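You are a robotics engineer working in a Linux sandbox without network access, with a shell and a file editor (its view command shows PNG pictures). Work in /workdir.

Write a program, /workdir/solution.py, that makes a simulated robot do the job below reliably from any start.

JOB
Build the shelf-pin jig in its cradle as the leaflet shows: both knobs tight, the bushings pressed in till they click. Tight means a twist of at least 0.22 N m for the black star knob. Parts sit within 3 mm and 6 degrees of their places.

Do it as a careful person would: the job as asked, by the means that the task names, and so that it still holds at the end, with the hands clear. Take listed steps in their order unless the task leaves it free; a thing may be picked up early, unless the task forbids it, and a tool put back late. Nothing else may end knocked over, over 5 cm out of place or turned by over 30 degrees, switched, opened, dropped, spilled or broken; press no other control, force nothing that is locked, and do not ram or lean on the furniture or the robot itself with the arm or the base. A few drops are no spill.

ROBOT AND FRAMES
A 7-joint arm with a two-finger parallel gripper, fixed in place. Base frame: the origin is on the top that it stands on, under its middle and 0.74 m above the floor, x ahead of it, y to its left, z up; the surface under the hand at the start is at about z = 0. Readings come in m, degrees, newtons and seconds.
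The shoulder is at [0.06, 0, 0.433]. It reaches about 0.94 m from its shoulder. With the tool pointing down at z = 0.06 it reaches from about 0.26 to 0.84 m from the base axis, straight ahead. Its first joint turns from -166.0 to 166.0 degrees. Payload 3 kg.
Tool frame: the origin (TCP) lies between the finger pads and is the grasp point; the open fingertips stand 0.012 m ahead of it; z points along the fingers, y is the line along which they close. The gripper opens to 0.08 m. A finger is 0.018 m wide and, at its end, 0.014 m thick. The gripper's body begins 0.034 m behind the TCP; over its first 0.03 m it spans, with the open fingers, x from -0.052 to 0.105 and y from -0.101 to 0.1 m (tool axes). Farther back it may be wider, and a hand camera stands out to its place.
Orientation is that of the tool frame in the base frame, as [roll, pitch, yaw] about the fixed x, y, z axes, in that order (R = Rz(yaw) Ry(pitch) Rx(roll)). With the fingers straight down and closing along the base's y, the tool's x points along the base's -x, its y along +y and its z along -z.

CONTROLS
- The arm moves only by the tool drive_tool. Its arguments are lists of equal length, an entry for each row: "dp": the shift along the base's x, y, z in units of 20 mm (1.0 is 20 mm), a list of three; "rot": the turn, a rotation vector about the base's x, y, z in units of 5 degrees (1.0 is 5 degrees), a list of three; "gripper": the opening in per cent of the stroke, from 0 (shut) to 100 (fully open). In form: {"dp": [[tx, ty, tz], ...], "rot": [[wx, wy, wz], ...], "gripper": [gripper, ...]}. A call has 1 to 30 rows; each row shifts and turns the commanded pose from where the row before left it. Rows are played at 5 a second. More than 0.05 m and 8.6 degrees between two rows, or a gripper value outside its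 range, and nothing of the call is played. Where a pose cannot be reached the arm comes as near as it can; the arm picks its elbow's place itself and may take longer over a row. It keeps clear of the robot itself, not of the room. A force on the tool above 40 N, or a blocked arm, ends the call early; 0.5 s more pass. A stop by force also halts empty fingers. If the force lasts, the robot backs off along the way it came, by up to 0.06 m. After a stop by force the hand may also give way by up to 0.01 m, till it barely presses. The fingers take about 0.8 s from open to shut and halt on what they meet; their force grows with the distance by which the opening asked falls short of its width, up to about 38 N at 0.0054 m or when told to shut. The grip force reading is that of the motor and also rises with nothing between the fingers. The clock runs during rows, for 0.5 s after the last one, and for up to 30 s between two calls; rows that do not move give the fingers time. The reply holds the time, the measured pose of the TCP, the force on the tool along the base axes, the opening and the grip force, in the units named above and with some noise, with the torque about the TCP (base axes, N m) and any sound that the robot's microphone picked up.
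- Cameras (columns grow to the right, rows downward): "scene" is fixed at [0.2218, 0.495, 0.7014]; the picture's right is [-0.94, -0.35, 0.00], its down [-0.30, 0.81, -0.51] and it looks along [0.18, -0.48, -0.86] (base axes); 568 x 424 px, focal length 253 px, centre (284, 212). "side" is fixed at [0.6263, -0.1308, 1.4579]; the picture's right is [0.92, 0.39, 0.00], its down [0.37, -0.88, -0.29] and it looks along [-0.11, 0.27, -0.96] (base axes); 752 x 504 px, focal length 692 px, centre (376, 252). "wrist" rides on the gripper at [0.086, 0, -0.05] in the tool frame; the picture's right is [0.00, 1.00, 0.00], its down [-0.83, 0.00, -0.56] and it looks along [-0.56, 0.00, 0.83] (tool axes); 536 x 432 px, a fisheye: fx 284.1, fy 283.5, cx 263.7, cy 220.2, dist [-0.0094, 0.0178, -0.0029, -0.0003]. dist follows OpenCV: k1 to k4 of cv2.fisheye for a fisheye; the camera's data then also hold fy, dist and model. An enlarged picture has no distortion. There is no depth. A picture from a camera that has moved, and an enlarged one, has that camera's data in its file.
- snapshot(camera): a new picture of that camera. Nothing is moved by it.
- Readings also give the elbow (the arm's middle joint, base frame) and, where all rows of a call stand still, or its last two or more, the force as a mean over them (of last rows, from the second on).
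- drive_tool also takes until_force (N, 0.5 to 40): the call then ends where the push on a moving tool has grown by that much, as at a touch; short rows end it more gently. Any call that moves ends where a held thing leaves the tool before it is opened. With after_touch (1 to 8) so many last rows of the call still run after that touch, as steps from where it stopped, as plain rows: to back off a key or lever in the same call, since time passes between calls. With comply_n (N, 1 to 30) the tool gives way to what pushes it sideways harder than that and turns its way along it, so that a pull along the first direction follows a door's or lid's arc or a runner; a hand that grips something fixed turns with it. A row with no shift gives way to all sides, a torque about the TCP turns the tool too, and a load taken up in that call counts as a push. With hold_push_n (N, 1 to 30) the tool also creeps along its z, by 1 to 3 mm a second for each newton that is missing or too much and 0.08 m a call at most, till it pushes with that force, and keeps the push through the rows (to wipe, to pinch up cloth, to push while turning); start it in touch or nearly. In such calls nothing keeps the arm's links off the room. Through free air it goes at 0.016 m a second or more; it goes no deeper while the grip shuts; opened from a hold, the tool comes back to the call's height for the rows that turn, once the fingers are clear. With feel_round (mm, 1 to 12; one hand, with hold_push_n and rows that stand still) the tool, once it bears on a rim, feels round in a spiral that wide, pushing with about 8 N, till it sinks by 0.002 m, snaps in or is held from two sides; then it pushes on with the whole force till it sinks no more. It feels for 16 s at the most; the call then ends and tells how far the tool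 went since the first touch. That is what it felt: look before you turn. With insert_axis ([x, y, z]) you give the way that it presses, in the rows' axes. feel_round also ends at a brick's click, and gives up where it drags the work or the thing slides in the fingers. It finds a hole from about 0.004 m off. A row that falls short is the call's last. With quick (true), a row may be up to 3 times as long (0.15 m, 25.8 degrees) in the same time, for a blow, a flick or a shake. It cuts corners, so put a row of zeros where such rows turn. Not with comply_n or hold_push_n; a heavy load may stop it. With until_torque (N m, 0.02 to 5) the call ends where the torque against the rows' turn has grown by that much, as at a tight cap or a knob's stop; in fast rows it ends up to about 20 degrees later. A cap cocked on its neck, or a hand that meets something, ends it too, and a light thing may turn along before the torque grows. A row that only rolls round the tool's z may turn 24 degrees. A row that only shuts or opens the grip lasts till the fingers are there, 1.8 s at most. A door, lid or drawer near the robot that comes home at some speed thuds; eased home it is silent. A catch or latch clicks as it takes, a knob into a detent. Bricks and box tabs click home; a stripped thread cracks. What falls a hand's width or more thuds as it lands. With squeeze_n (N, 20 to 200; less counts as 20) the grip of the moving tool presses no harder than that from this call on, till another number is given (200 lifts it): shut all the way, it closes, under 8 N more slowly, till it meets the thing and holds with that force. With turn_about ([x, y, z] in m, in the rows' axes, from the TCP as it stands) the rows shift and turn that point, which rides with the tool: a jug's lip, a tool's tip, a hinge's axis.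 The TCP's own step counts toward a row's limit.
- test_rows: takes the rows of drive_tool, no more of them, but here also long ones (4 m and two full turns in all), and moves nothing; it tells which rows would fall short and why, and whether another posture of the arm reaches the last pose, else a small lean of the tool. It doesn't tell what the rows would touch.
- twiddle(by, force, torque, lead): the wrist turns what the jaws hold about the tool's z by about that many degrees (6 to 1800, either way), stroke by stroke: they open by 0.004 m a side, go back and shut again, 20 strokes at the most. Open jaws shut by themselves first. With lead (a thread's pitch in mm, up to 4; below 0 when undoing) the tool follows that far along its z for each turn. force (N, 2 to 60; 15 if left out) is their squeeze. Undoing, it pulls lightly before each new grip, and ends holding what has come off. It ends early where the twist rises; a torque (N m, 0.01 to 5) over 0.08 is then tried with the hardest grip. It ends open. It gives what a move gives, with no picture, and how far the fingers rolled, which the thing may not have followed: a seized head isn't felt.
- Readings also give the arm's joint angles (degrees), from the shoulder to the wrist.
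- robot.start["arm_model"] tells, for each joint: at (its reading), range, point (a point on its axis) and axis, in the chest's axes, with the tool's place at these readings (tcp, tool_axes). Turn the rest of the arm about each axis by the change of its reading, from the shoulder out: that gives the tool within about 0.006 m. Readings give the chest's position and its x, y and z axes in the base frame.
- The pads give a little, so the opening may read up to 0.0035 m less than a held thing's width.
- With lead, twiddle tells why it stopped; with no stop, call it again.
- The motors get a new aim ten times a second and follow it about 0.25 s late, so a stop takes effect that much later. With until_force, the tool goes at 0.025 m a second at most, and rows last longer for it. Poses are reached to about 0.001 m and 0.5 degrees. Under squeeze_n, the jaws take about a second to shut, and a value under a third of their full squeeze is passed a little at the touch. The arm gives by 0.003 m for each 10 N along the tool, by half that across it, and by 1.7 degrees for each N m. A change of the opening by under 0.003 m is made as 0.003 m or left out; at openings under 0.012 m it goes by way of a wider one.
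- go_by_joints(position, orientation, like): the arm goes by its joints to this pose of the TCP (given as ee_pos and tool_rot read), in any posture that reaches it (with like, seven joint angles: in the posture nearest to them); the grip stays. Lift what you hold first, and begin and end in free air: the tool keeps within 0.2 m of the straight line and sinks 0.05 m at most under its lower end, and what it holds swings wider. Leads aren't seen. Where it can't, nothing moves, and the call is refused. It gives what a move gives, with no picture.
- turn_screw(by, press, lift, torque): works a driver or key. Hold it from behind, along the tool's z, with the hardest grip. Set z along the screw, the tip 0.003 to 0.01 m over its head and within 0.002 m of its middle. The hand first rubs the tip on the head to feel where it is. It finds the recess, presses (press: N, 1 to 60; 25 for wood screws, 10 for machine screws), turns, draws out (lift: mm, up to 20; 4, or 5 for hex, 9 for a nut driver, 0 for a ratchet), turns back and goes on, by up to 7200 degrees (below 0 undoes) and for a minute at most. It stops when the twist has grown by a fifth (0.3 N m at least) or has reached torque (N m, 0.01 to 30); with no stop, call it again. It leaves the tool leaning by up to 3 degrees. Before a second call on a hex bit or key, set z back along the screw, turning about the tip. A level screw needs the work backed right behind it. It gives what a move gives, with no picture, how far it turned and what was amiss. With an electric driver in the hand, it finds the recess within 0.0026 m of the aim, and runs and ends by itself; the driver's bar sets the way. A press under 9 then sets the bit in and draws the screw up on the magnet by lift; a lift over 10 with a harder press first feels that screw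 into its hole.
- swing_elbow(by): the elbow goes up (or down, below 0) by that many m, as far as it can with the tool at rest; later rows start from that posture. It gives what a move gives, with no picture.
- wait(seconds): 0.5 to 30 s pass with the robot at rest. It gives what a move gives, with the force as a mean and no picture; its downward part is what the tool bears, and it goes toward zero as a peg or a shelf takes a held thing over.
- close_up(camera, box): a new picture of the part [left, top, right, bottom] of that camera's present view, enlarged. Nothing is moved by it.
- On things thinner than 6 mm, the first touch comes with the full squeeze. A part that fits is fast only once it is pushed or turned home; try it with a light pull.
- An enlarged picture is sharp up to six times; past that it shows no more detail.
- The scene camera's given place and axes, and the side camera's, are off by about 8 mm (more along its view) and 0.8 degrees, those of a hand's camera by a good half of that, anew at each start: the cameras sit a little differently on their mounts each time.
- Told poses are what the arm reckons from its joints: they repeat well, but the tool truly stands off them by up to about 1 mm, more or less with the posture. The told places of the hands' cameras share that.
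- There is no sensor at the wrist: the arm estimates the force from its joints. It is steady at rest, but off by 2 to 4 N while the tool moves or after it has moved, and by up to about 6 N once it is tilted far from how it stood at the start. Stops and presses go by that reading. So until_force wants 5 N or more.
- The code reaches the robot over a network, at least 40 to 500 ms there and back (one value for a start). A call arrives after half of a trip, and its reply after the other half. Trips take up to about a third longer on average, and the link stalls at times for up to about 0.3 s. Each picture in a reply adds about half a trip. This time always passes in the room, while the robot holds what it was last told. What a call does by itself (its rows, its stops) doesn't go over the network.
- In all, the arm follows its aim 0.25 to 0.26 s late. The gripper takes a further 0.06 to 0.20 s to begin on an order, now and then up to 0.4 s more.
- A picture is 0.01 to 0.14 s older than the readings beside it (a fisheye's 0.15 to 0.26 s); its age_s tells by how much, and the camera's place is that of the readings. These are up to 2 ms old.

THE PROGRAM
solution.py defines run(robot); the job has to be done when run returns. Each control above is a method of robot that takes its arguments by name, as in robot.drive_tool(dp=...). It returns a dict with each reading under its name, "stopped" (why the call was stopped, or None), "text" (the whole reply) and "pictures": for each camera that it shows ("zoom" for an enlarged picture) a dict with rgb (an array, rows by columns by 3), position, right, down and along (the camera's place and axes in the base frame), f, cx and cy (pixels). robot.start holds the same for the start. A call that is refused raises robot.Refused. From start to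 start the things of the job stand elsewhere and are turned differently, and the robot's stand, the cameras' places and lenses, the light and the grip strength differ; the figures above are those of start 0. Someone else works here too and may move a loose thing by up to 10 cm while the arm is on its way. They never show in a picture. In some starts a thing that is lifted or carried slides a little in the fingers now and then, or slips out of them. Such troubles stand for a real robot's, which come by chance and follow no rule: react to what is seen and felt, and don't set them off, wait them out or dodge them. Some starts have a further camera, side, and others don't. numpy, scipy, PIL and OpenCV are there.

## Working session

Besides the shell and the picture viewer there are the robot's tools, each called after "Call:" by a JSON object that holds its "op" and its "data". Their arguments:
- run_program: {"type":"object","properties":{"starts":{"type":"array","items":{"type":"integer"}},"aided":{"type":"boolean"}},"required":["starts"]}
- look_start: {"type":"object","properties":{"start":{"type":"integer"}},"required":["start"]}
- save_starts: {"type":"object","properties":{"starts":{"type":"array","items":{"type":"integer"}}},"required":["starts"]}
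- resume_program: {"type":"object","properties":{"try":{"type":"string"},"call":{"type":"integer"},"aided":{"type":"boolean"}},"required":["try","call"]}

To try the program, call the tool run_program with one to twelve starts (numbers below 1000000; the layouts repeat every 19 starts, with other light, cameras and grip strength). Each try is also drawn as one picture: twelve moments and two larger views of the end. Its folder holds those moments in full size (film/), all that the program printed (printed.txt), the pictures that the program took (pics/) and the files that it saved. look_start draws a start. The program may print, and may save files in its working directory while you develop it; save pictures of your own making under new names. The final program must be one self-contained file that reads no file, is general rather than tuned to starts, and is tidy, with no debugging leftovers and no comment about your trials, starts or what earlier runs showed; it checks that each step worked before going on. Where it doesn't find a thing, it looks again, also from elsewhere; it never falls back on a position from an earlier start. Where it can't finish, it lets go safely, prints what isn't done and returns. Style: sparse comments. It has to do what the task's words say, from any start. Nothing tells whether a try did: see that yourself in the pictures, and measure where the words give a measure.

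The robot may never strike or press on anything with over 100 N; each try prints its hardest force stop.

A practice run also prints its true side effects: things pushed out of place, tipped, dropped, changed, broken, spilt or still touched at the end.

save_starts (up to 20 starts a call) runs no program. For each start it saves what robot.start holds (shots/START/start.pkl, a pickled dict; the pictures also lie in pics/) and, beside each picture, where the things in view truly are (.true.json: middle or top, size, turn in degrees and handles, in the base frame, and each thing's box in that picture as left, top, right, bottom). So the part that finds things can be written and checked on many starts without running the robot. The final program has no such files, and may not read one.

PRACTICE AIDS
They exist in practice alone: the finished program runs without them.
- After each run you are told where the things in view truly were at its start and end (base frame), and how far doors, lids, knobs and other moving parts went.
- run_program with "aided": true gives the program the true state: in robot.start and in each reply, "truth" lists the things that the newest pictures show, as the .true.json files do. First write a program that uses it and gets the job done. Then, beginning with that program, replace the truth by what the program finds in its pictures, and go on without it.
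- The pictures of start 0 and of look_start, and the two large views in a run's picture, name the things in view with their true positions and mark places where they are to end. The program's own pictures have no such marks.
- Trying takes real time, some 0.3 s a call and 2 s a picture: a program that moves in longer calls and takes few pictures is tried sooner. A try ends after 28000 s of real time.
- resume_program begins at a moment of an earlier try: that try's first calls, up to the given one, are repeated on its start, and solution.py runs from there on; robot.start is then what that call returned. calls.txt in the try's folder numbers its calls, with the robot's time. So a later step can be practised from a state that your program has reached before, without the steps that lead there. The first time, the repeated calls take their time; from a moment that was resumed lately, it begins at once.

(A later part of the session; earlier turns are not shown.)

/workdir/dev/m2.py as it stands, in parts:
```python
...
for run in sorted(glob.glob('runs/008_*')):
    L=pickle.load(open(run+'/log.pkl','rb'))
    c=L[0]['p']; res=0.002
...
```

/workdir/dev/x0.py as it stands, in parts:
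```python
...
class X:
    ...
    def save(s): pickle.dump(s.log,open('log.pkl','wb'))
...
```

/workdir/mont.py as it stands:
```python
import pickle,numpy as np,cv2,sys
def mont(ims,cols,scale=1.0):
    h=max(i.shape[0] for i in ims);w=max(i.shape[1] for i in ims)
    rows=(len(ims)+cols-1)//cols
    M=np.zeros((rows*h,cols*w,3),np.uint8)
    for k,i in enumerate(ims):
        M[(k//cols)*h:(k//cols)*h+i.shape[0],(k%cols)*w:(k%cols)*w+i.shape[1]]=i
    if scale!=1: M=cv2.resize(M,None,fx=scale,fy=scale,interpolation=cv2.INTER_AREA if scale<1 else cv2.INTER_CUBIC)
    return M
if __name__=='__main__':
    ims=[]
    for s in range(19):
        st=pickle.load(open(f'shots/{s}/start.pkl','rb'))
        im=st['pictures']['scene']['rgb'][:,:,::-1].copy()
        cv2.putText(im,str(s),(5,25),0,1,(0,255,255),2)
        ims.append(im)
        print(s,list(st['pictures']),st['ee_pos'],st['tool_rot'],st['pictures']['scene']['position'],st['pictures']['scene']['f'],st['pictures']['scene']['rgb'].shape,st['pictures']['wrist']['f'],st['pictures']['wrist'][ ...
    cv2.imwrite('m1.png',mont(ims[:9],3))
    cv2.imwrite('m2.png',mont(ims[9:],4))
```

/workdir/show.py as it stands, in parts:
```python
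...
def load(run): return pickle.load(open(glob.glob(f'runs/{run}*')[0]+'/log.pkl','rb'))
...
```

View /workdir/m1.png

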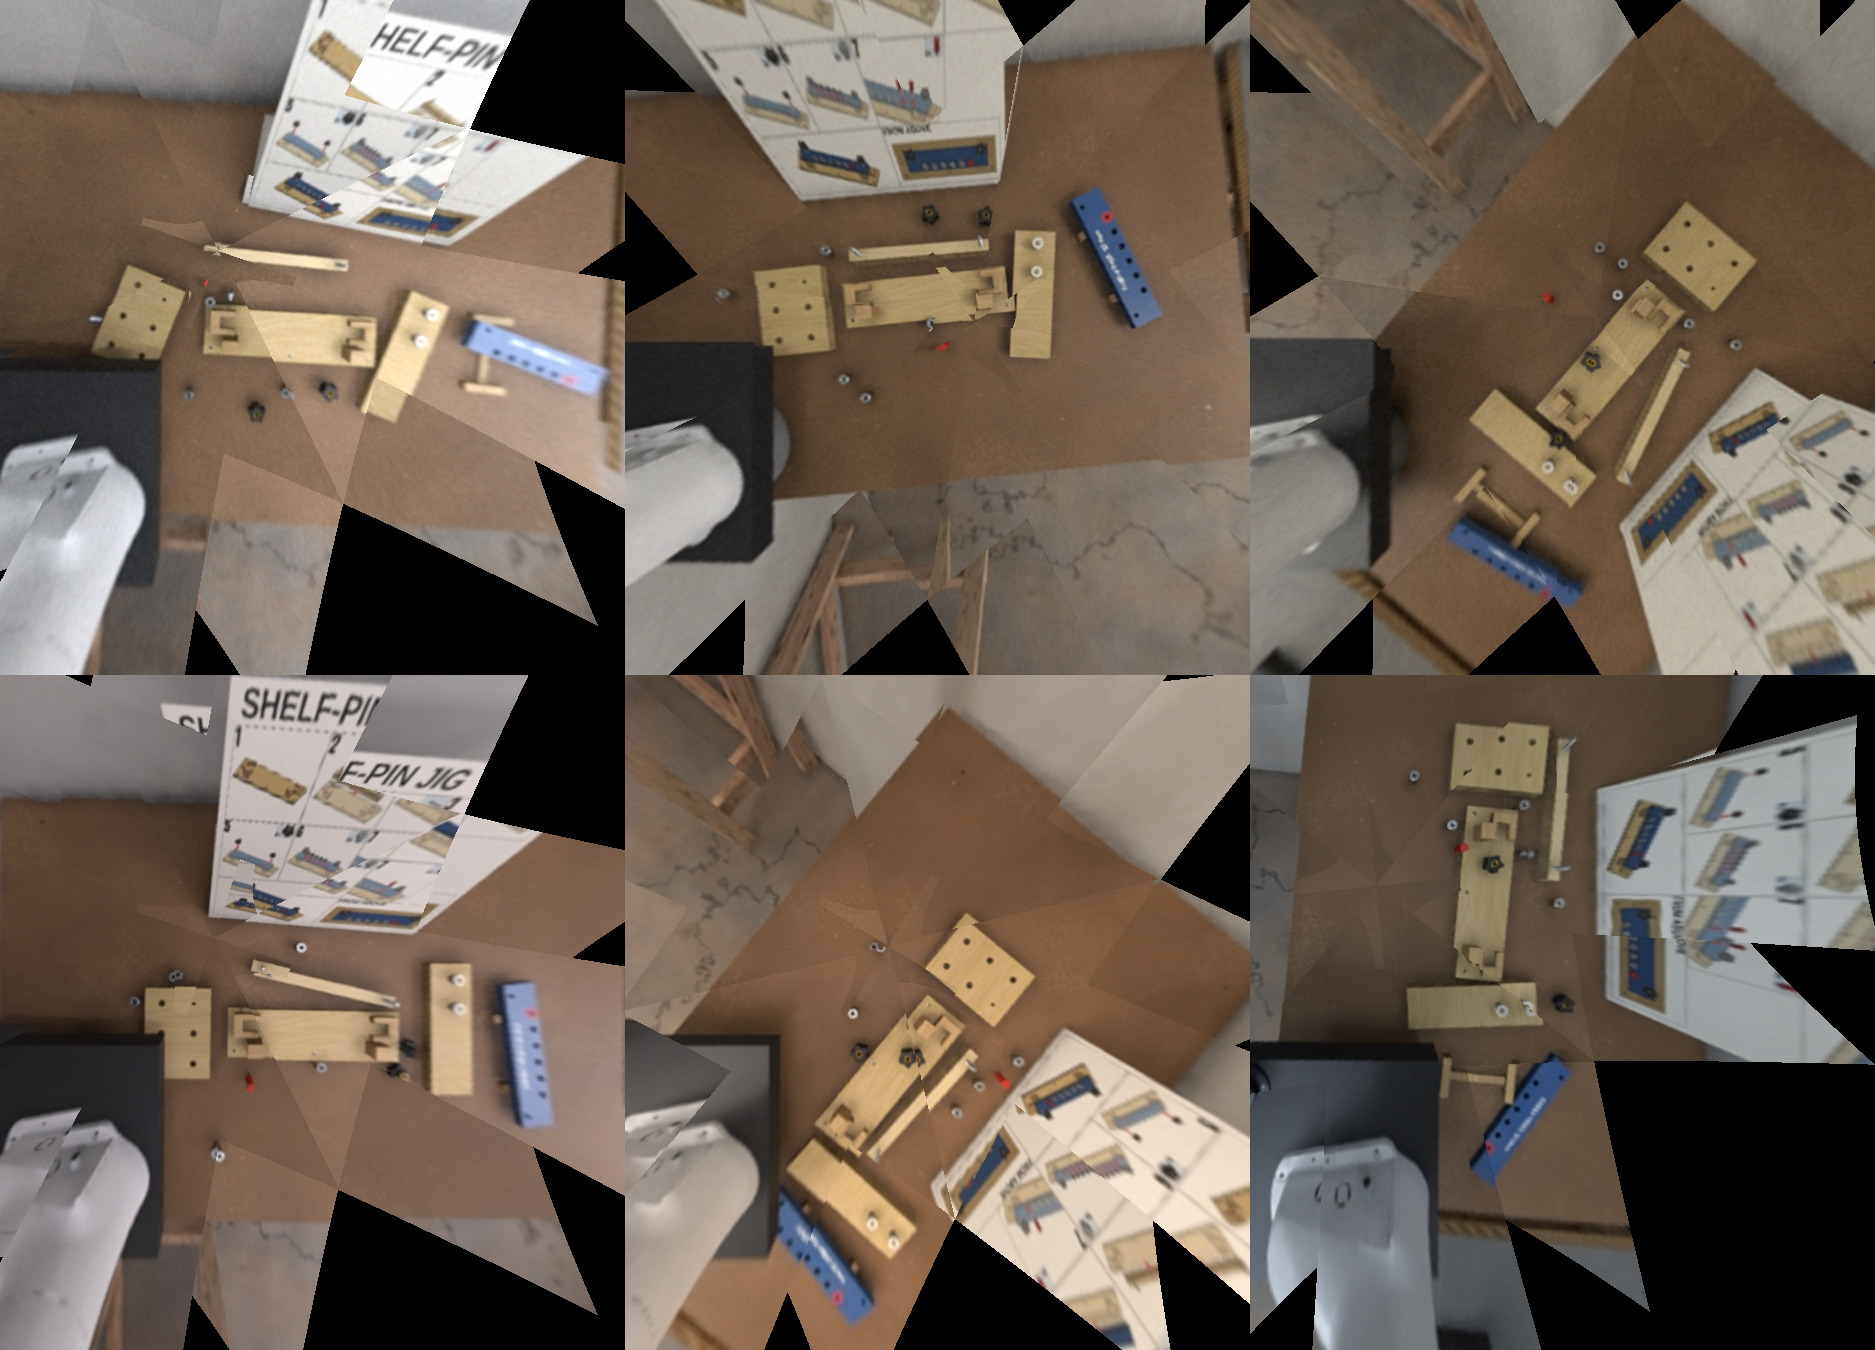

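```bash
cd /workdir; mkdir -p src; cat > src/a_geometry.py <<'E'
"""Builds the shelf-pin jig: fence, guide plate, washers, knobs, bushings, index pin."""
import itertools
from collections import namedtuple

import cv2
import numpy as np
from scipy import ndimage
from scipy.spatial.transform import Rotation

MM = 0.001
UP = np.array([0.0, 0.0, 1.0])
DOWN = np.diag([-1.0, 1.0, -1.0])


class Trouble(Exception):
    """A step did not work out."""


# ---------------------------------------------------------------- geometry

def norm(v):
    return np.linalg.norm(v, axis=-1)


def unit(v):
    v = np.asarray(v, float)
    return v / (norm(v)[..., None] + 1e-12)


def about(axis, degrees):
    a = np.radians(degrees)
    m = np.zeros(np.shape(a) + (3, 3))
    i, j = (axis + 1) % 3, (axis + 2) % 3
    m[..., axis, axis] = 1
    m[..., i, i] = m[..., j, j] = np.cos(a)
    m[..., j, i], m[..., i, j] = np.sin(a), -np.sin(a)
    return m


def turn(vector):
    return cv2.Rodrigues(np.asarray(vector, float))[0]


def turn_of(matrix):
    return Rotation.from_matrix(matrix).as_rotvec()


def angle(a, b):
    return np.degrees(np.arctan2(norm(np.cross(a, b)), np.sum(np.multiply(a, b), -1)))


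def swing(a, b):
    """The shortest turn from direction a to direction b."""
    axis = np.cross(a, b)
    if norm(axis) < 1e-9:
        axis = np.cross(a, [1.0, 0.1, 0.0])
    return turn(unit(axis) * np.radians(angle(a, b)))


def bearing(v):
    return np.degrees(np.arctan2(v[1], v[0]))


def heading(degrees):
    return about(2, degrees)[..., 0]


def tool_axes(yaw, pitch=0.0, lean=0.0):
    """Fingers down; the camera looks toward yaw, and pitch lifts the camera's side."""
    return about(2, yaw) @ DOWN @ about(1, pitch) @ about(0, lean)


class Pose(namedtuple("Pose", "R p")):
    def __matmul__(self, other):
        return Pose(self.R @ other.R, self.R @ other.p + self.p)

    def __call__(self, points):
        return np.asarray(points) @ self.R.T + self.p

    def local(self, points):
        return (np.asarray(points) - self.p) @ self.R

    def inverse(self):
        return Pose(self.R.T, -self.p @ self.R)

    def moved(self, shift):
        return Pose(self.R, self.p + shift)

    def lifted(self, height):
        return self.moved(UP * height)

    @property
    def yaw(self):
        return bearing(self.R[:, 0])

    @property
    def axis(self):
        return self.R[:, 2]

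    @property
    def tilt(self):
        return angle(self.axis, UP)


def level(x, y, z, yaw=0.0):
    return Pose(about(2, yaw), np.array([x, y, z], float))


def between(a, b, share):
    return Pose(turn(turn_of(b.R @ a.R.T) * share) @ a.R, a.p + (b.p - a.p) * share)


def in_box(points, box, margin=0.0):
    low, high = box
    return np.all((points > low - margin) & (points < high + margin), axis=-1)


def box_mm(x0, x1, y0, y1, z0, z1):
    return np.sort([[x0, y0, z0], [x1, y1, z1]], axis=0) * MM

E
cat > src/c_vision.py <<'E'

# ---------------------------------------------------------------- pictures

TABLE_RGB = np.array([122.0, 90.0, 68.0])
# Colour directions in which the inside of an edge exceeds its outside.
ANY = np.zeros(3)
BRIGHT = unit([1, 1, 1])
DARK = -BRIGHT
BLUISH = unit([-1, -0.1, 1])
REDDISH = unit([1, -0.8, -0.4])
BRASSY = unit([1, 0.6, -0.6])


class Eye:
    """What is known of the hand camera: its mount, its error, its colour cast."""

    def __init__(self, picture, tool):
        self.lens = picture
        self.mounts = []
        self.error = np.zeros(6)
        self.gain = np.ones(3)
        self.note(picture, tool)

    def note(self, picture, tool):
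        axes = np.stack([picture["right"], picture["down"], picture["along"]], 1)
        told = Pose(Rotation.from_matrix(axes).as_matrix(), np.array(picture["position"], float))
        mount = tool.inverse() @ told
        self.mounts.append(np.r_[mount.p, turn_of(mount.R)])
        mean = np.median(self.mounts, 0) if len(self.mounts) < 4 else np.mean(self.mounts[1:], 0)
        self.told_mount = Pose(turn(mean[3:]), mean[:3])
        return told

    @property
    def offset(self):
        return Pose(turn(self.error[3:]), self.error[:3])

    @property
    def mount(self):
        return self.told_mount @ self.offset


class View:
    def __init__(self, picture, eye, told, opening):
        self.eye, self.told, self.opening = eye, told, opening
        self.rgb = picture["rgb"]
        self.height, self.width = self.rgb.shape[:2]
        self.f = np.array([picture["f"], picture.get("fy", picture["f"])])
        self.centre = np.array([picture["cx"], picture["cy"]]) - PIXEL_CENTRE
        self.dist = picture["dist"] if picture.get("model") == "fisheye" else None

    @property
    def camera(self):
        return self.told @ self.eye.offset

    @property
    def tool(self):
        return self.told @ self.eye.told_mount.inverse()

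    def image(self, blur=0.0):
        image = self.rgb.astype(np.float32) * self.eye.gain.astype(np.float32)
        return cv2.GaussianBlur(image, (0, 0), blur) if blur > 0 else image

    def _spread(self, t):
        return np.polyval([*self.dist[::-1], 1], t * t)

    def pixels(self, local):
        xy, z = local[..., :2], local[..., 2:]
        if self.dist is None:
            return self.centre + self.f * xy / np.maximum(z, 1e-4)
        r = norm(xy)[..., None] + 1e-12
        t = np.minimum(np.arctan2(r, z), 1.4)
        return self.centre + self.f * xy / r * t * self._spread(t)

    def project(self, points):
        return self.pixels(self.camera.local(points))

    def rays(self, pixels):
        xy = (np.asarray(pixels, float) - self.centre) / self.f
        r = norm(xy)[..., None] + 1e-12
        t = np.arctan(r)
        if self.dist is not None:
            for _ in range(5):
                t = r / self._spread(t)
        return np.concatenate([xy / r * np.sin(t), np.cos(t)], -1) @ self.camera.R.T

    def on_plane(self, pixels, z):
        rays, origin = self.rays(pixels), self.camera.p
        return origin + rays * ((z - origin[2]) / np.minimum(rays[..., 2], -1e-3))[..., None]

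    def shows(self, points, margin=1.0 * MM):
        """Which points lie in the picture, not behind the hand or the robot's stand."""
        uv = self.project(points)
        ok = np.all((uv > 3) & (uv < [self.width - 4, self.height - 4]), -1)
        if self.dist is not None:
            ok &= norm((uv - self.centre) / self.f) < 1.04
        origin = self.eye.mount.p
        ray = self.tool.local(points) - origin
        for x in (10.5 * MM, 0.0, -10.5 * MM):
            share = (x - origin[0]) / np.minimum(ray[..., 0], -1e-6)
            y = abs(origin[1] + share * ray[..., 1]) - self.opening / 2
            z = origin[2] + share * ray[..., 2]
            outer = np.interp(z, [-25 * MM, -4 * MM], [29 * MM, 15.5 * MM])
            finger = (y > -margin) & (y < outer + margin) & (z < 12.5 * MM + margin)
            ok &= ~((share < 1) & (finger | (z < -26 * MM)))
        origin = self.camera.p
        for z in STAND[0][2], STAND[1][2]:
            share = (z - origin[2]) / np.minimum(points[..., 2] - origin[2], -1e-6)
            ok &= ~((share < 1) & in_box(origin + (points - origin) * share[..., None], STAND, 5 * MM))
        return ok

    def sample(self, pixels, blur=0.0):
        uv = pixels.astype(np.float32)
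        return cv2.remap(self.image(blur), uv[..., 0], uv[..., 1], cv2.INTER_LINEAR,
                         borderMode=cv2.BORDER_REPLICATE)


PIXEL_CENTRE = 0.0
Edges = namedtuple("Edges", "point along out tint")
Fit = namedtuple("Fit", "pose score")


def join(parts):
    return Edges(*(np.concatenate(column) for column in zip(*parts)))


def select(edges, keep):
    return Edges(*(column[keep] for column in edges))


def edge_set(point, along, out, tint):
    return Edges(*(np.broadcast_to(a, point.shape) for a in (point, along, out, tint)))


def circle(radius, z, tint, x=0.0, y=0.0, count=32):
    out = heading(np.arange(count) * 360 / count)
    return edge_set((out * radius + [x, y, z]) * MM, np.cross(UP, out), out, tint)


def segment(a, b, out, tint, spacing=4.0):
    a, b = np.array(a, float), np.array(b, float)
    count = max(3, int(norm(b - a) / spacing))
    share = (np.arange(count)[:, None] + 0.5) / count
    return edge_set((a + (b - a) * share) * MM, unit(b - a), unit(out), tint)


def outline(corners, z, tint, spacing=4.0):
    """The edges of a level polygon whose corners run anticlockwise."""
    corners = np.c_[corners, np.full(len(corners), z)]
    return join(segment(a, b, np.cross(b - a, UP), tint, spacing)
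                for a, b in zip(corners, np.roll(corners, -1, 0)))


def rectangle(x0, x1, y0, y1, z, tint, spacing=4.0):
    return outline([(x0, y0), (x1, y0), (x1, y1), (x0, y1)], z, tint, spacing)


def flanks(radius, z0, z1, tint, camera, x=0.0, y=0.0, spacing=1.0):
    """The two sides of an upright cylinder as seen from the camera."""
    toward = camera / MM - [x, y, 0]
    spread = np.degrees(np.arccos(min(0.99, radius / (norm(toward[:2]) + 1e-9))))
    outs = heading(bearing(toward) + np.array([spread, -spread]))
    return join(segment(out * radius + [x, y, z0], out * radius + [x, y, z1], out, tint, spacing)
                for out in outs)


def edge_response(view, uv, normal, tint, step, half):
    """Edge strength along each normal, at 2 * half + 1 places."""
    offsets = np.arange(-half - 1, half + 2) * step
    line = uv[:, None] + offsets[:, None] * normal[:, None]
    side = normal[:, None, ::-1] * [1, -1] * max(1.5, step)
    colour = view.sample(np.concatenate([line - side, line, line + side], 1), max(0.6, 0.7 * step))
    colour = colour.reshape(len(uv), 3, -1, 3).mean(1)
    fall = colour[:, :-2] - colour[:, 2:]
    directed = np.einsum("nmc,nc->nm", fall, tint)
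    strength = np.where(tint.any(1)[:, None], directed, norm(fall))
    return np.maximum(strength, 0), colour.mean((1, 2))[:, None] + 40


def search_edges(view, shape, pose, reach, half=12):
    """The shape's visible edges, their response profiles and how they move with the pose."""
    camera = view.camera
    edges = shape.visible(pose.local(camera.p))
    edges = select(edges, view.shows(pose(edges.point)))
    if len(edges.point) < 4:
        return None
    relative = camera.inverse() @ pose
    local = relative(edges.point)
    uv = view.pixels(local)
    slope = np.stack([view.pixels(local + e * 1e-5) - uv for e in np.eye(3)], -1) / 1e-5
    tangent = np.einsum("nij,nj->ni", slope, edges.along @ relative.R.T)
    normal = unit(tangent[:, ::-1] * [1, -1])
    gradient = np.einsum("ni,nij->nj", normal, slope)
    sign = np.where(np.sum(gradient * (edges.out @ relative.R.T), 1) < 0, -1, 1)[:, None]
    normal, gradient = normal * sign, gradient * sign
    scale = np.median(norm(gradient))
    step = max(0.5, reach * scale / half)
    strength, brightness = edge_response(view, uv, normal, edges.tint, step, half)
    world = gradient @ camera.R.T
    jacobian = np.c_[world, np.cross(edges.point @ pose.R.T, world), -gradient, np.cross(gradient, local)]
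    return strength / brightness / min(1.0, step), jacobian / step, step


def nearest_peaks(response, expected, width):
    """Each profile's best peak near the expected place, and its weight."""
    half = response.shape[1] // 2
    before, here, after = response[:, :-2], response[:, 1:-1], response[:, 2:]
    place = np.arange(1 - half, half) + 0.5 * (before - after) / np.minimum(before - 2 * here + after, -1e-9)
    peak = (here >= before) & (here > after) & (here > 0.012)
    worth = np.where(peak, here / (here + 0.08) / (1 + ((place - expected[:, None]) / width) ** 2), 0)
    rows, best = np.arange(len(response)), worth.argmax(1)
    return np.where(peak[rows, best], place[rows, best], 0), worth[rows, best]


def best_shift(found, slack, reach):
    """The rigid shift, within reach, that brings the most edges onto responses."""
    axes = [np.linspace(-reach, reach, 13) if s > reach / 8 else [0.0] for s in slack[:3]]
    if len(found) == 1 and all(len(a) > 1 for a in axes):
        axes[2] = [0.0]
    shifts = np.array(list(itertools.product(*axes)))
    total = -0.02 * norm(shifts) / reach
    for response, jacobian, _ in found:
        half = response.shape[1] // 2
        wide = ndimage.maximum_filter1d(response, 3, axis=1)
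        wide = np.pad(wide / (wide + 0.08), ((0, 0), (1, 1)))
        index = np.clip(np.rint(jacobian[:, :3] @ shifts.T).astype(int) + half + 1, 0, 2 * half + 2)
        total = total + np.take_along_axis(wide, index, 1).mean(0) / len(found)
    return shifts[total.argmax()]


def fit(shape, pose, views, reaches, slack, eye_slack=None, view_slack=0.1 * MM):
    """Moves the pose till the shape's edges lie on those in the views.

    slack is the leeway along and about the base axes (mm, degrees). With eye_slack the
    camera's error is found too."""
    as_si = np.repeat([MM, np.radians(1)], 3)
    leeway = np.r_[np.multiply(slack, as_si), np.multiply(eye_slack or 0, as_si), np.full(3 * len(views), view_slack)]
    total, score = np.zeros(len(leeway)), 0.0
    for stage, reach in enumerate(reaches):
        found = {}
        for k, view in enumerate(views):
            result = search_edges(view, shape, pose.moved(total[12 + 3 * k:15 + 3 * k]), reach * MM)
            if result:
                found[k] = result
        if not found:
            return Fit(pose, 0.0)
        response = np.concatenate([r for r, _, _ in found.values()])
        steps = np.concatenate([np.full(len(r), s) for r, _, s in found.values()])
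        jacobian = np.zeros((len(response), len(leeway)))
        row = 0
        for k, (r, j, _) in found.items():
            jacobian[row:row + len(r), :12] = j
            jacobian[row:row + len(r), 12 + 3 * k:15 + 3 * k] = j[:, :3]
            row += len(r)
        change = np.zeros(len(leeway))
        if stage == 0 and eye_slack is None:
            change[:3] = best_shift(list(found.values()), leeway, reach * MM * 0.8)
        scaled = jacobian * leeway
        for width in (5, 4, 3, 3, 2, 2):
            place, worth = nearest_peaks(response, jacobian @ change, width)
            weight = worth ** 2 * 2
            normal = scaled.T @ (scaled * weight[:, None]) + np.eye(len(leeway))
            change = leeway * np.linalg.solve(normal, scaled.T @ (weight * place) - total / np.maximum(leeway, 1e-12))
        total += change
        pose = Pose(turn(change[3:6]) @ pose.R, pose.p + change[:3])
        if eye_slack is not None:
            views[0].eye.error = views[0].eye.error + change[6:12]
        score = nearest_peaks(response, jacobian @ change, np.maximum(1, 1.5 / steps)[:, None])[1].mean()
    fit.last = total
    return Fit(pose, score)

E
cat > src/b_arm_model.py <<'E'

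STAND = box_mm(-197, 152, -127, 222, 70, 101)
E
cat > src/d_shapes.py <<'E'

# ---------------------------------------------------------------- the things' shapes (mm)

class Shape:
    """Edges to look for, and solid boxes and upright cylinders that hide them."""
    boxes = ()
    cylinders = ()
    fixed_edges = None
    depth = 40 * MM

    def edges(self, camera):
        return self.fixed_edges

    def contains(self, points, margin=0.0):
        inside = np.zeros(points.shape[:-1], bool)
        for box in self.boxes:
            inside |= in_box(points, box, margin)
        x, y, z = np.moveaxis(points, -1, 0)
        for cx, cy, radius, z0, z1 in np.array(self.cylinders) * MM:
            inside |= (np.hypot(x - cx, y - cy) < radius + margin) & (z > z0 - margin) & (z < z1 + margin)
        return inside

    def visible(self, camera):
        edges = self.edges(camera)
        steps = np.geomspace(0.8 * MM, self.depth, 12)[:, None, None]
        return select(edges, ~self.contains(edges.point + steps * unit(camera - edges.point), -0.3 * MM).any(0))


class Cradle(Shape):
    TOP, FENCE_Y = 12, 20
    boxes = [box_mm(-170, 170, -50, 50, 0, 12)] + [
        box_mm(s * x0, s * x1, *rest) for s in (-1, 1) for x0, x1, *rest in
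        [(103, 133, -34, -8, 12, 38), (110, 158, -3.5, 8.5, 12, 23), (110, 158, 31.5, 43.5, 12, 23), (140.5, 158, -3.5, 43.5, 12, 23)]]
    fixed_edges = join(
        [rectangle(-170, 170, -50, 50, 12, BRIGHT)]
        + [circle(3.7, 12.2, BLUISH, x, -36, 20) for x in (-155, 0, 155)]
        + [rectangle(x - 15, x + 15, -34, -8, 38, BRIGHT) for x in (-118, 118)])


CRADLE = Cradle()
E
cat > build.py <<'E'
import sys,glob
def build(extra=(),out='solution.py'):
    s=''.join(open(f).read() for f in sorted(glob.glob('src/*.py')))
    for f in extra: s+='\n'+open(f).read()
    open(out,'w').write(s)
if __name__=='__main__':
    build(sys.argv[1:]); build((),'dev/sol.py')
E
cat > dev/util.py <<'E'
import sys,glob,pickle; sys.path[:0]=['/workdir','/workdir/dev']
import build; build.build((),'/workdir/dev/sol.py')
import sol
from sol import *
from mont import mont
np.set_printoptions(suppress=True,precision=2,linewidth=200)
def old_views(run,pat=None):
    L=pickle.load(open(glob.glob(f'/workdir/runs/{run}*')[0]+'/log.pkl','rb'))
    L=[p for p in L if abs(np.linalg.norm(p['position']-p['p'])-0.1)<0.02]
    eye=Eye(L[0],Pose(L[0]['R'],L[0]['p'])); V=[]
    for p in L:
        v=View(p,eye,eye.note(p,Pose(p['R'],p['p'])),p['gw']); v.tag=p['tag']; V.append(v)
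    return eye,V
def draw(v,items,scale=1,im=None):
    if im is None: im=cv2.resize(v.rgb[:,:,::-1],None,fx=scale,fy=scale,interpolation=cv2.INTER_CUBIC)
    for shape,pose in items:
        e=shape.visible(pose.local(v.camera.p)); P=pose(e.point); P=P[v.shows(P)]
        for u in (v.project(P)+0.5)*scale-0.5: cv2.circle(im,(int(u[0]*16),int(u[1]*16)),12,(0,255,0),-1,cv2.LINE_AA,4)
    cv2.putText(im,getattr(v,'tag',''),(5,20),0,0.6,(0,255,255),2)
    return im
def ps(p): return f"{np.round(p.p*1000,2)} yaw {p.yaw:.2f} tilt {p.tilt:.2f}"
E
cat > dev/t1.py <<'E'
from util import *
import time
for pc in (0,0.5):
  sol.PIXEL_CENTRE=pc
  for pat in ('calz','cal','cr'):
    eye,V=old_views('006')
    W=[v for v in V if v.tag.startswith(pat) and (pat!='cal' or v.tag[3]!='z')]
    if pat=='cr': W+= [v for v in V if v.tag.startswith('calz')]
    eye.error=np.load('he0.npy'); t=time.time()
    f=fit(CRADLE,level(0.4256,0.2697,0,0.9),W,[4,2,1,1],[5,5,3,0.2,0.2,2],[5,5,5,1,1,1],0.3*MM)
    print(pc,pat,ps(f.pose),round(f.score,2),eye.error[:3]*1000,np.degrees(eye.error[3:]),round(time.time()-t,1))
    if pc==0.5: print(fit.last[12:].reshape(-1,3).T*1000)
cv2.imwrite('m1.png',mont([draw(v,[(CRADLE,f.pose)]) for v in W[:6]],3))
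E
python3 dev/t1.py
```

```text
0 calz [425.17 270.08  -0.27] yaw 0.85 tilt 0.17 0.79 [-8.63  1.22 -3.94] [ 0.43 -0.08 -0.3 ] 0.3
0 cal [425.12 269.92  -0.14] yaw 0.74 tilt 0.04 0.78 [-7.93  1.04 -3.62] [ 0.31 -0.13 -0.24] 0.2
0 cr [425.12 270.08   0.09] yaw 0.84 tilt 0.16 0.77 [-8.37  1.4  -3.91] [ 0.43 -0.1  -0.3 ] 0.4
0.5 calz [425.16 270.07  -0.27] yaw 0.89 tilt 0.17 0.79 [-8.69  1.22 -3.87] [ 0.48 -0.11 -0.33] 0.3
[[ 0.15  0.31  0.29 -0.13 -0.4  -0.07 -0.   -0.15]
 [-0.2   0.09 -0.1   0.03 -0.13  0.26  0.17 -0.13]
 [-0.12 -0.3  -0.26  0.25  0.34  0.22  0.1  -0.22]]
0.5 cal [425.13 269.92  -0.2 ] yaw 0.75 tilt 0.04 0.78 [-8.02  0.86 -3.54] [ 0.39 -0.22 -0.25] 0.3
[[ 0.12  0.25  0.05  0.02 -0.34 -0.02 -0.04 -0.04]
 [-0.16  0.13 -0.03  0.14 -0.13  0.14  0.09 -0.19]
 [-0.26 -0.29 -0.07  0.23  0.4   0.02 -0.03 -0.01]]
0.5 cr [425.13 270.07   0.06] yaw 0.87 tilt 0.15 0.77 [-8.44  1.35 -3.84] [ 0.48 -0.14 -0.32] 0.5
[[-0.11  0.4  -0.42 -0.44  0.3  -0.12  0.33  0.44  0.2  -0.24 -0.53  0.07  0.1   0.03]
 [-0.18 -0.17  0.2  -0.14 -0.13  0.08 -0.08  0.22  0.04 -0.08 -0.09  0.23  0.11 -0.02]
 [ 0.22  0.1   0.85 -0.07  0.06  0.49 -0.36 -0.48 -0.48  0.04  0.2   0.02 -0.11 -0.48]]
```

View /workdir/m1.png

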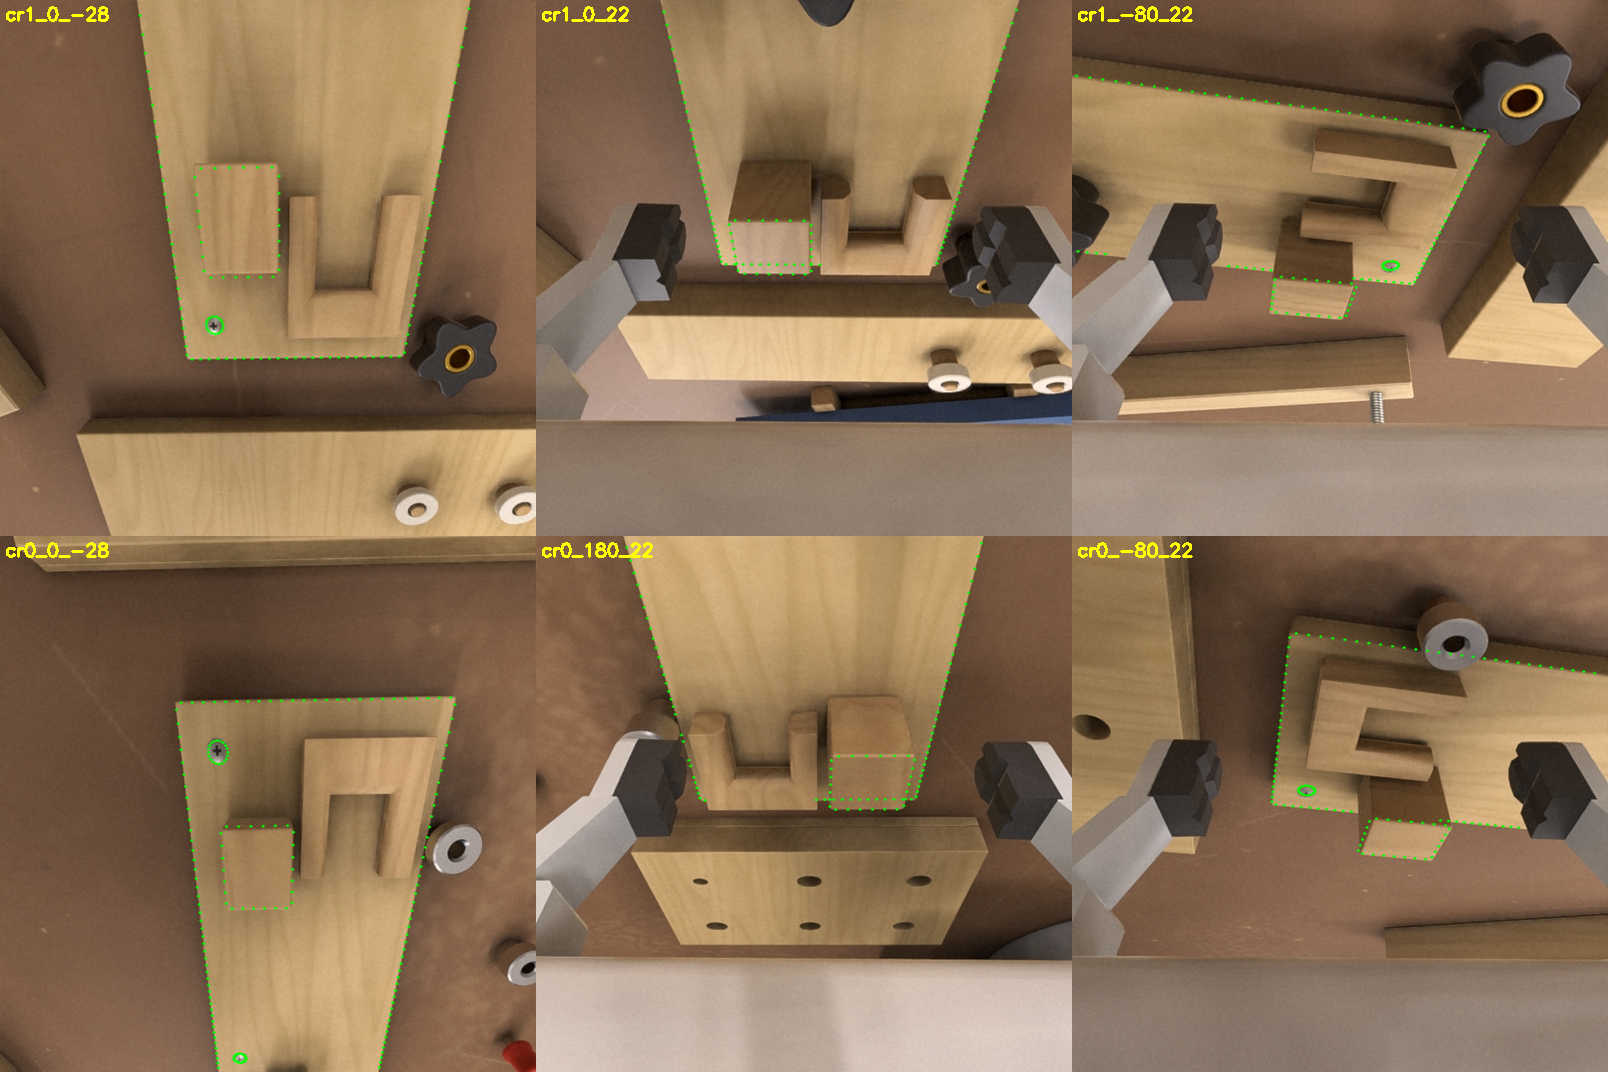

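```bash
cd /workdir; cat > dev/t2.py <<'E'
from util import *
sol.PIXEL_CENTRE=0.5
eye,V=old_views('006'); eye.error=np.r_[-8.44e-3,1.35e-3,-3.84e-3,np.radians([.48,-.14,-.32])]
np.save('he0.npy',eye.error)
class S(Shape):
    def __init__(s,e): s.fixed_edges=e
def vs(t): return [v for v in V if v.tag.startswith(t)]
def scan(name,mk,vals,pose,W,slack=[2,2,2,0,0,0]):
    r=[(fit(S(mk(a)),pose,W,[1.5,0.5],slack,view_slack=0.3*MM),a) for a in vals]
    f,a=max(r,key=lambda t:t[0].score); print(name,round(a,2),ps(f.pose),round(f.score,2)); return f.pose
C=level(0.42513,0.27007,0,0.87)
for s,t in((1,'cr1'),(-1,'cr0')):
    p=scan('blk',lambda a:rectangle(-15,15,-a,a,0,BRIGHT),[12,12.5,13,13.5],C@level(s*.117,-.021,.038),vs(t)); print(C.local(p.p)*1000)
    p=scan('U',lambda a:join([segment([-24*s,a,0],[24*s,a,0],[0,1,0],BRIGHT),segment([-24*s,-a,0],[24*s,-a,0],[0,-1,0],BRIGHT),segment([24*s,-a,0],[24*s,a,0],[s,0,0],BRIGHT)]),[22.5,23,23.5,24],C@level(s*.134,.020,.023),vs(t)); print(C.local(p.p)*1000)
k=scan('brass out',lambda a:circle(a,0,BRASSY),np.arange(5,7,.1),level(.4464,.2655,.034),vs('knob'))
scan('brass in',lambda a:circle(a,0,-BRASSY),np.arange(3.8,5,.1),k,vs('knob'))
b=scan('bush top',lambda a:circle(a,0,ANY),np.arange(8.6,10.3,.1),level(.3585,.378,.022),vs('bush'))
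scan('bush hole',lambda a:circle(a,0,ANY),np.arange(3.8,5.2,.1),b,vs('bush'))
scan('bush bore',lambda a:circle(a,0,DARK),np.arange(2.5,3.8,.1),b.lifted(-.0015),vs('bush'))
w=scan('wash',lambda a:circle(a,0,ANY),np.arange(10,11.3,.1),level(.669,.3385,.032),vs('wash'))
scan('wash in',lambda a:circle(a,0,DARK),np.arange(4,5.6,.1),w,vs('wash'))
s=scan('stud',lambda a:circle(a,0,BLUISH),np.arange(2.5,4.2,.1),level(.5986,.128,.053),vs('fence'))
pn=level(.418,.398,0)
# rectified side views through the axis and a top view of the knob
def side(v,c,W=24,z0=-4,z1=40,res=0.1):
    d=unit((v.camera.p-c)*[1,1,0]); r=np.cross(UP,d)
    A,Z=np.meshgrid(np.arange(-W,W,res),np.arange(z1,z0,-res)); im=v.sample(v.project(c*[1,1,0]+(A[...,None]*r+Z[...,None]*UP)*MM))
    im=(np.clip(im/255,0,1)**0.7*255).astype(np.uint8)[:,:,::-1].copy()
    for a in range(-20,21,5): im[::3,int((a+W)/res)]=(0,255,255)
    for z in range(0,z1,5): im[int((z1-z)/res),::3]=(0,255,255)
    return im
v=vs('knob')[0]; A,B=np.meshgrid(np.arange(-22,22,.1),np.arange(22,-22,-.1)); top=v.sample(v.project(k.p+np.stack([A,B,A*0],-1)*MM)).astype(np.uint8)[:,:,::-1].copy()
g=cv2.GaussianBlur(top[...,2],(0,0),1); m=ndimage.binary_fill_holes(g<105); lab,_=ndimage.label(m); m=lab==lab[220,220]
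th=np.arange(0,360,3); r=np.array([np.max(np.nonzero(m[(220-np.arange(219)*np.sin(np.radians(t))).astype(int),(220+np.arange(219)*np.cos(np.radians(t))).astype(int)])[0]) for t in th])/10
print(r.reshape(5,24)); 
cv2.imwrite('m1.png',mont([top,side(vs('knob')[1],k.p,z0=8,z1=52),side(vs('bush')[1],b.p),side(vs('pin')[1],pn.p),side(vs('wash')[1],w.p),side(vs('fence')[2],s.p,z0=15,z1=59)],3))
E
python3 dev/t2.py
```

```text
blk 13 [542.95 249.92  37.55] yaw 0.87 tilt 0.00 0.69
[117.5  -21.94  37.55]
U 23 [559.1  290.93  23.34] yaw 0.87 tilt 0.00 0.69
[134.27  18.82  23.34]
blk 13 [308.51 246.85  37.88] yaw 0.87 tilt 0.00 0.71
[-116.96  -21.44   37.88]
U 23 [290.48 286.91  23.32] yaw 0.87 tilt 0.00 0.84
[-134.38   18.88   23.32]
brass out 5.8 [445.6  264.99  34.95] yaw 0.00 tilt 0.00 0.84
brass in 4.6 [445.71 264.91  34.93] yaw 0.00 tilt 0.00 0.81
bush top 9.0 [358.12 377.92  22.18] yaw 0.00 tilt 0.00 0.76
bush hole 4.5 [358.26 377.96  21.86] yaw 0.00 tilt 0.00 0.73
bush bore 3.2 [358.02 377.9   20.99] yaw 0.00 tilt 0.00 0.72
wash 11.1 [668.96 338.42  31.89] yaw 0.00 tilt 0.00 0.74
wash in 5.0 [668.4  338.71  33.54] yaw 0.00 tilt 0.00 0.81
stud 4.0 [597.89 127.72  52.43] yaw 0.00 tilt 0.00 0.22
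[[17.5 17.8 17.9 17.8 17.6 17.  16.6 15.9 15.2 14.4 13.8 13.2 12.8 12.6 12.5 12.5 12.8 13.1 13.7 14.4 15.1 15.8 16.4 17. ]
 [17.5 17.7 17.9 17.8 17.5 17.1 16.7 15.9 15.3 14.6 13.9 13.4 12.9 12.6 12.4 12.5 12.8 13.2 13.7 14.4 15.  15.6 16.4 17. ]
 [17.5 17.8 18.  17.9 17.8 17.5 17.5 17.4 17.3 17.1 15.4 15.3 15.5 15.8 15.8 15.4 15.1 15.1 15.2 15.7 16.4 16.1 16.8 17.2]
 [17.9 18.  18.3 18.1 17.9 17.4 16.9 16.3 15.5 15.  14.3 14.1 13.6 13.  12.7 12.9 13.1 13.5 14.  14.7 15.5 16.1 16.8 17.2]
 [17.8 17.9 18.1 18.  17.7 17.2 16.8 16.  15.3 14.5 13.9 13.3 12.9 12.7 12.5 12.7 13.  13.3 13.9 14.6 15.3 15.9 16.6 17.1]]Traceback (most recent call last):
  File "/workdir/dev/t2.py", line 36, in <module>
    cv2.imwrite('m1.png',mont([top,side(vs('knob')[1],k.p,z0=8,z1=52),side(vs('bush')[1],b.p),side(vs('pin')[1],pn.p),side(vs('wash')[1],w.p),side(vs('fence')[2],s.p,z0=15,z1=59)],3))
                                   ~~~~^^^^^^^^^^^^^^^^^^^^^^^^^^^^^^
  File "/workdir/dev/t2.py", line 30, in side
    for z in range(0,z1,5): im[int((z1-z)/res),::3]=(0,255,255)
                            ~~^^^^^^^^^^^^^^^^^^^^^
IndexError: index 520 is out of bounds for axis 0 with size 440
```

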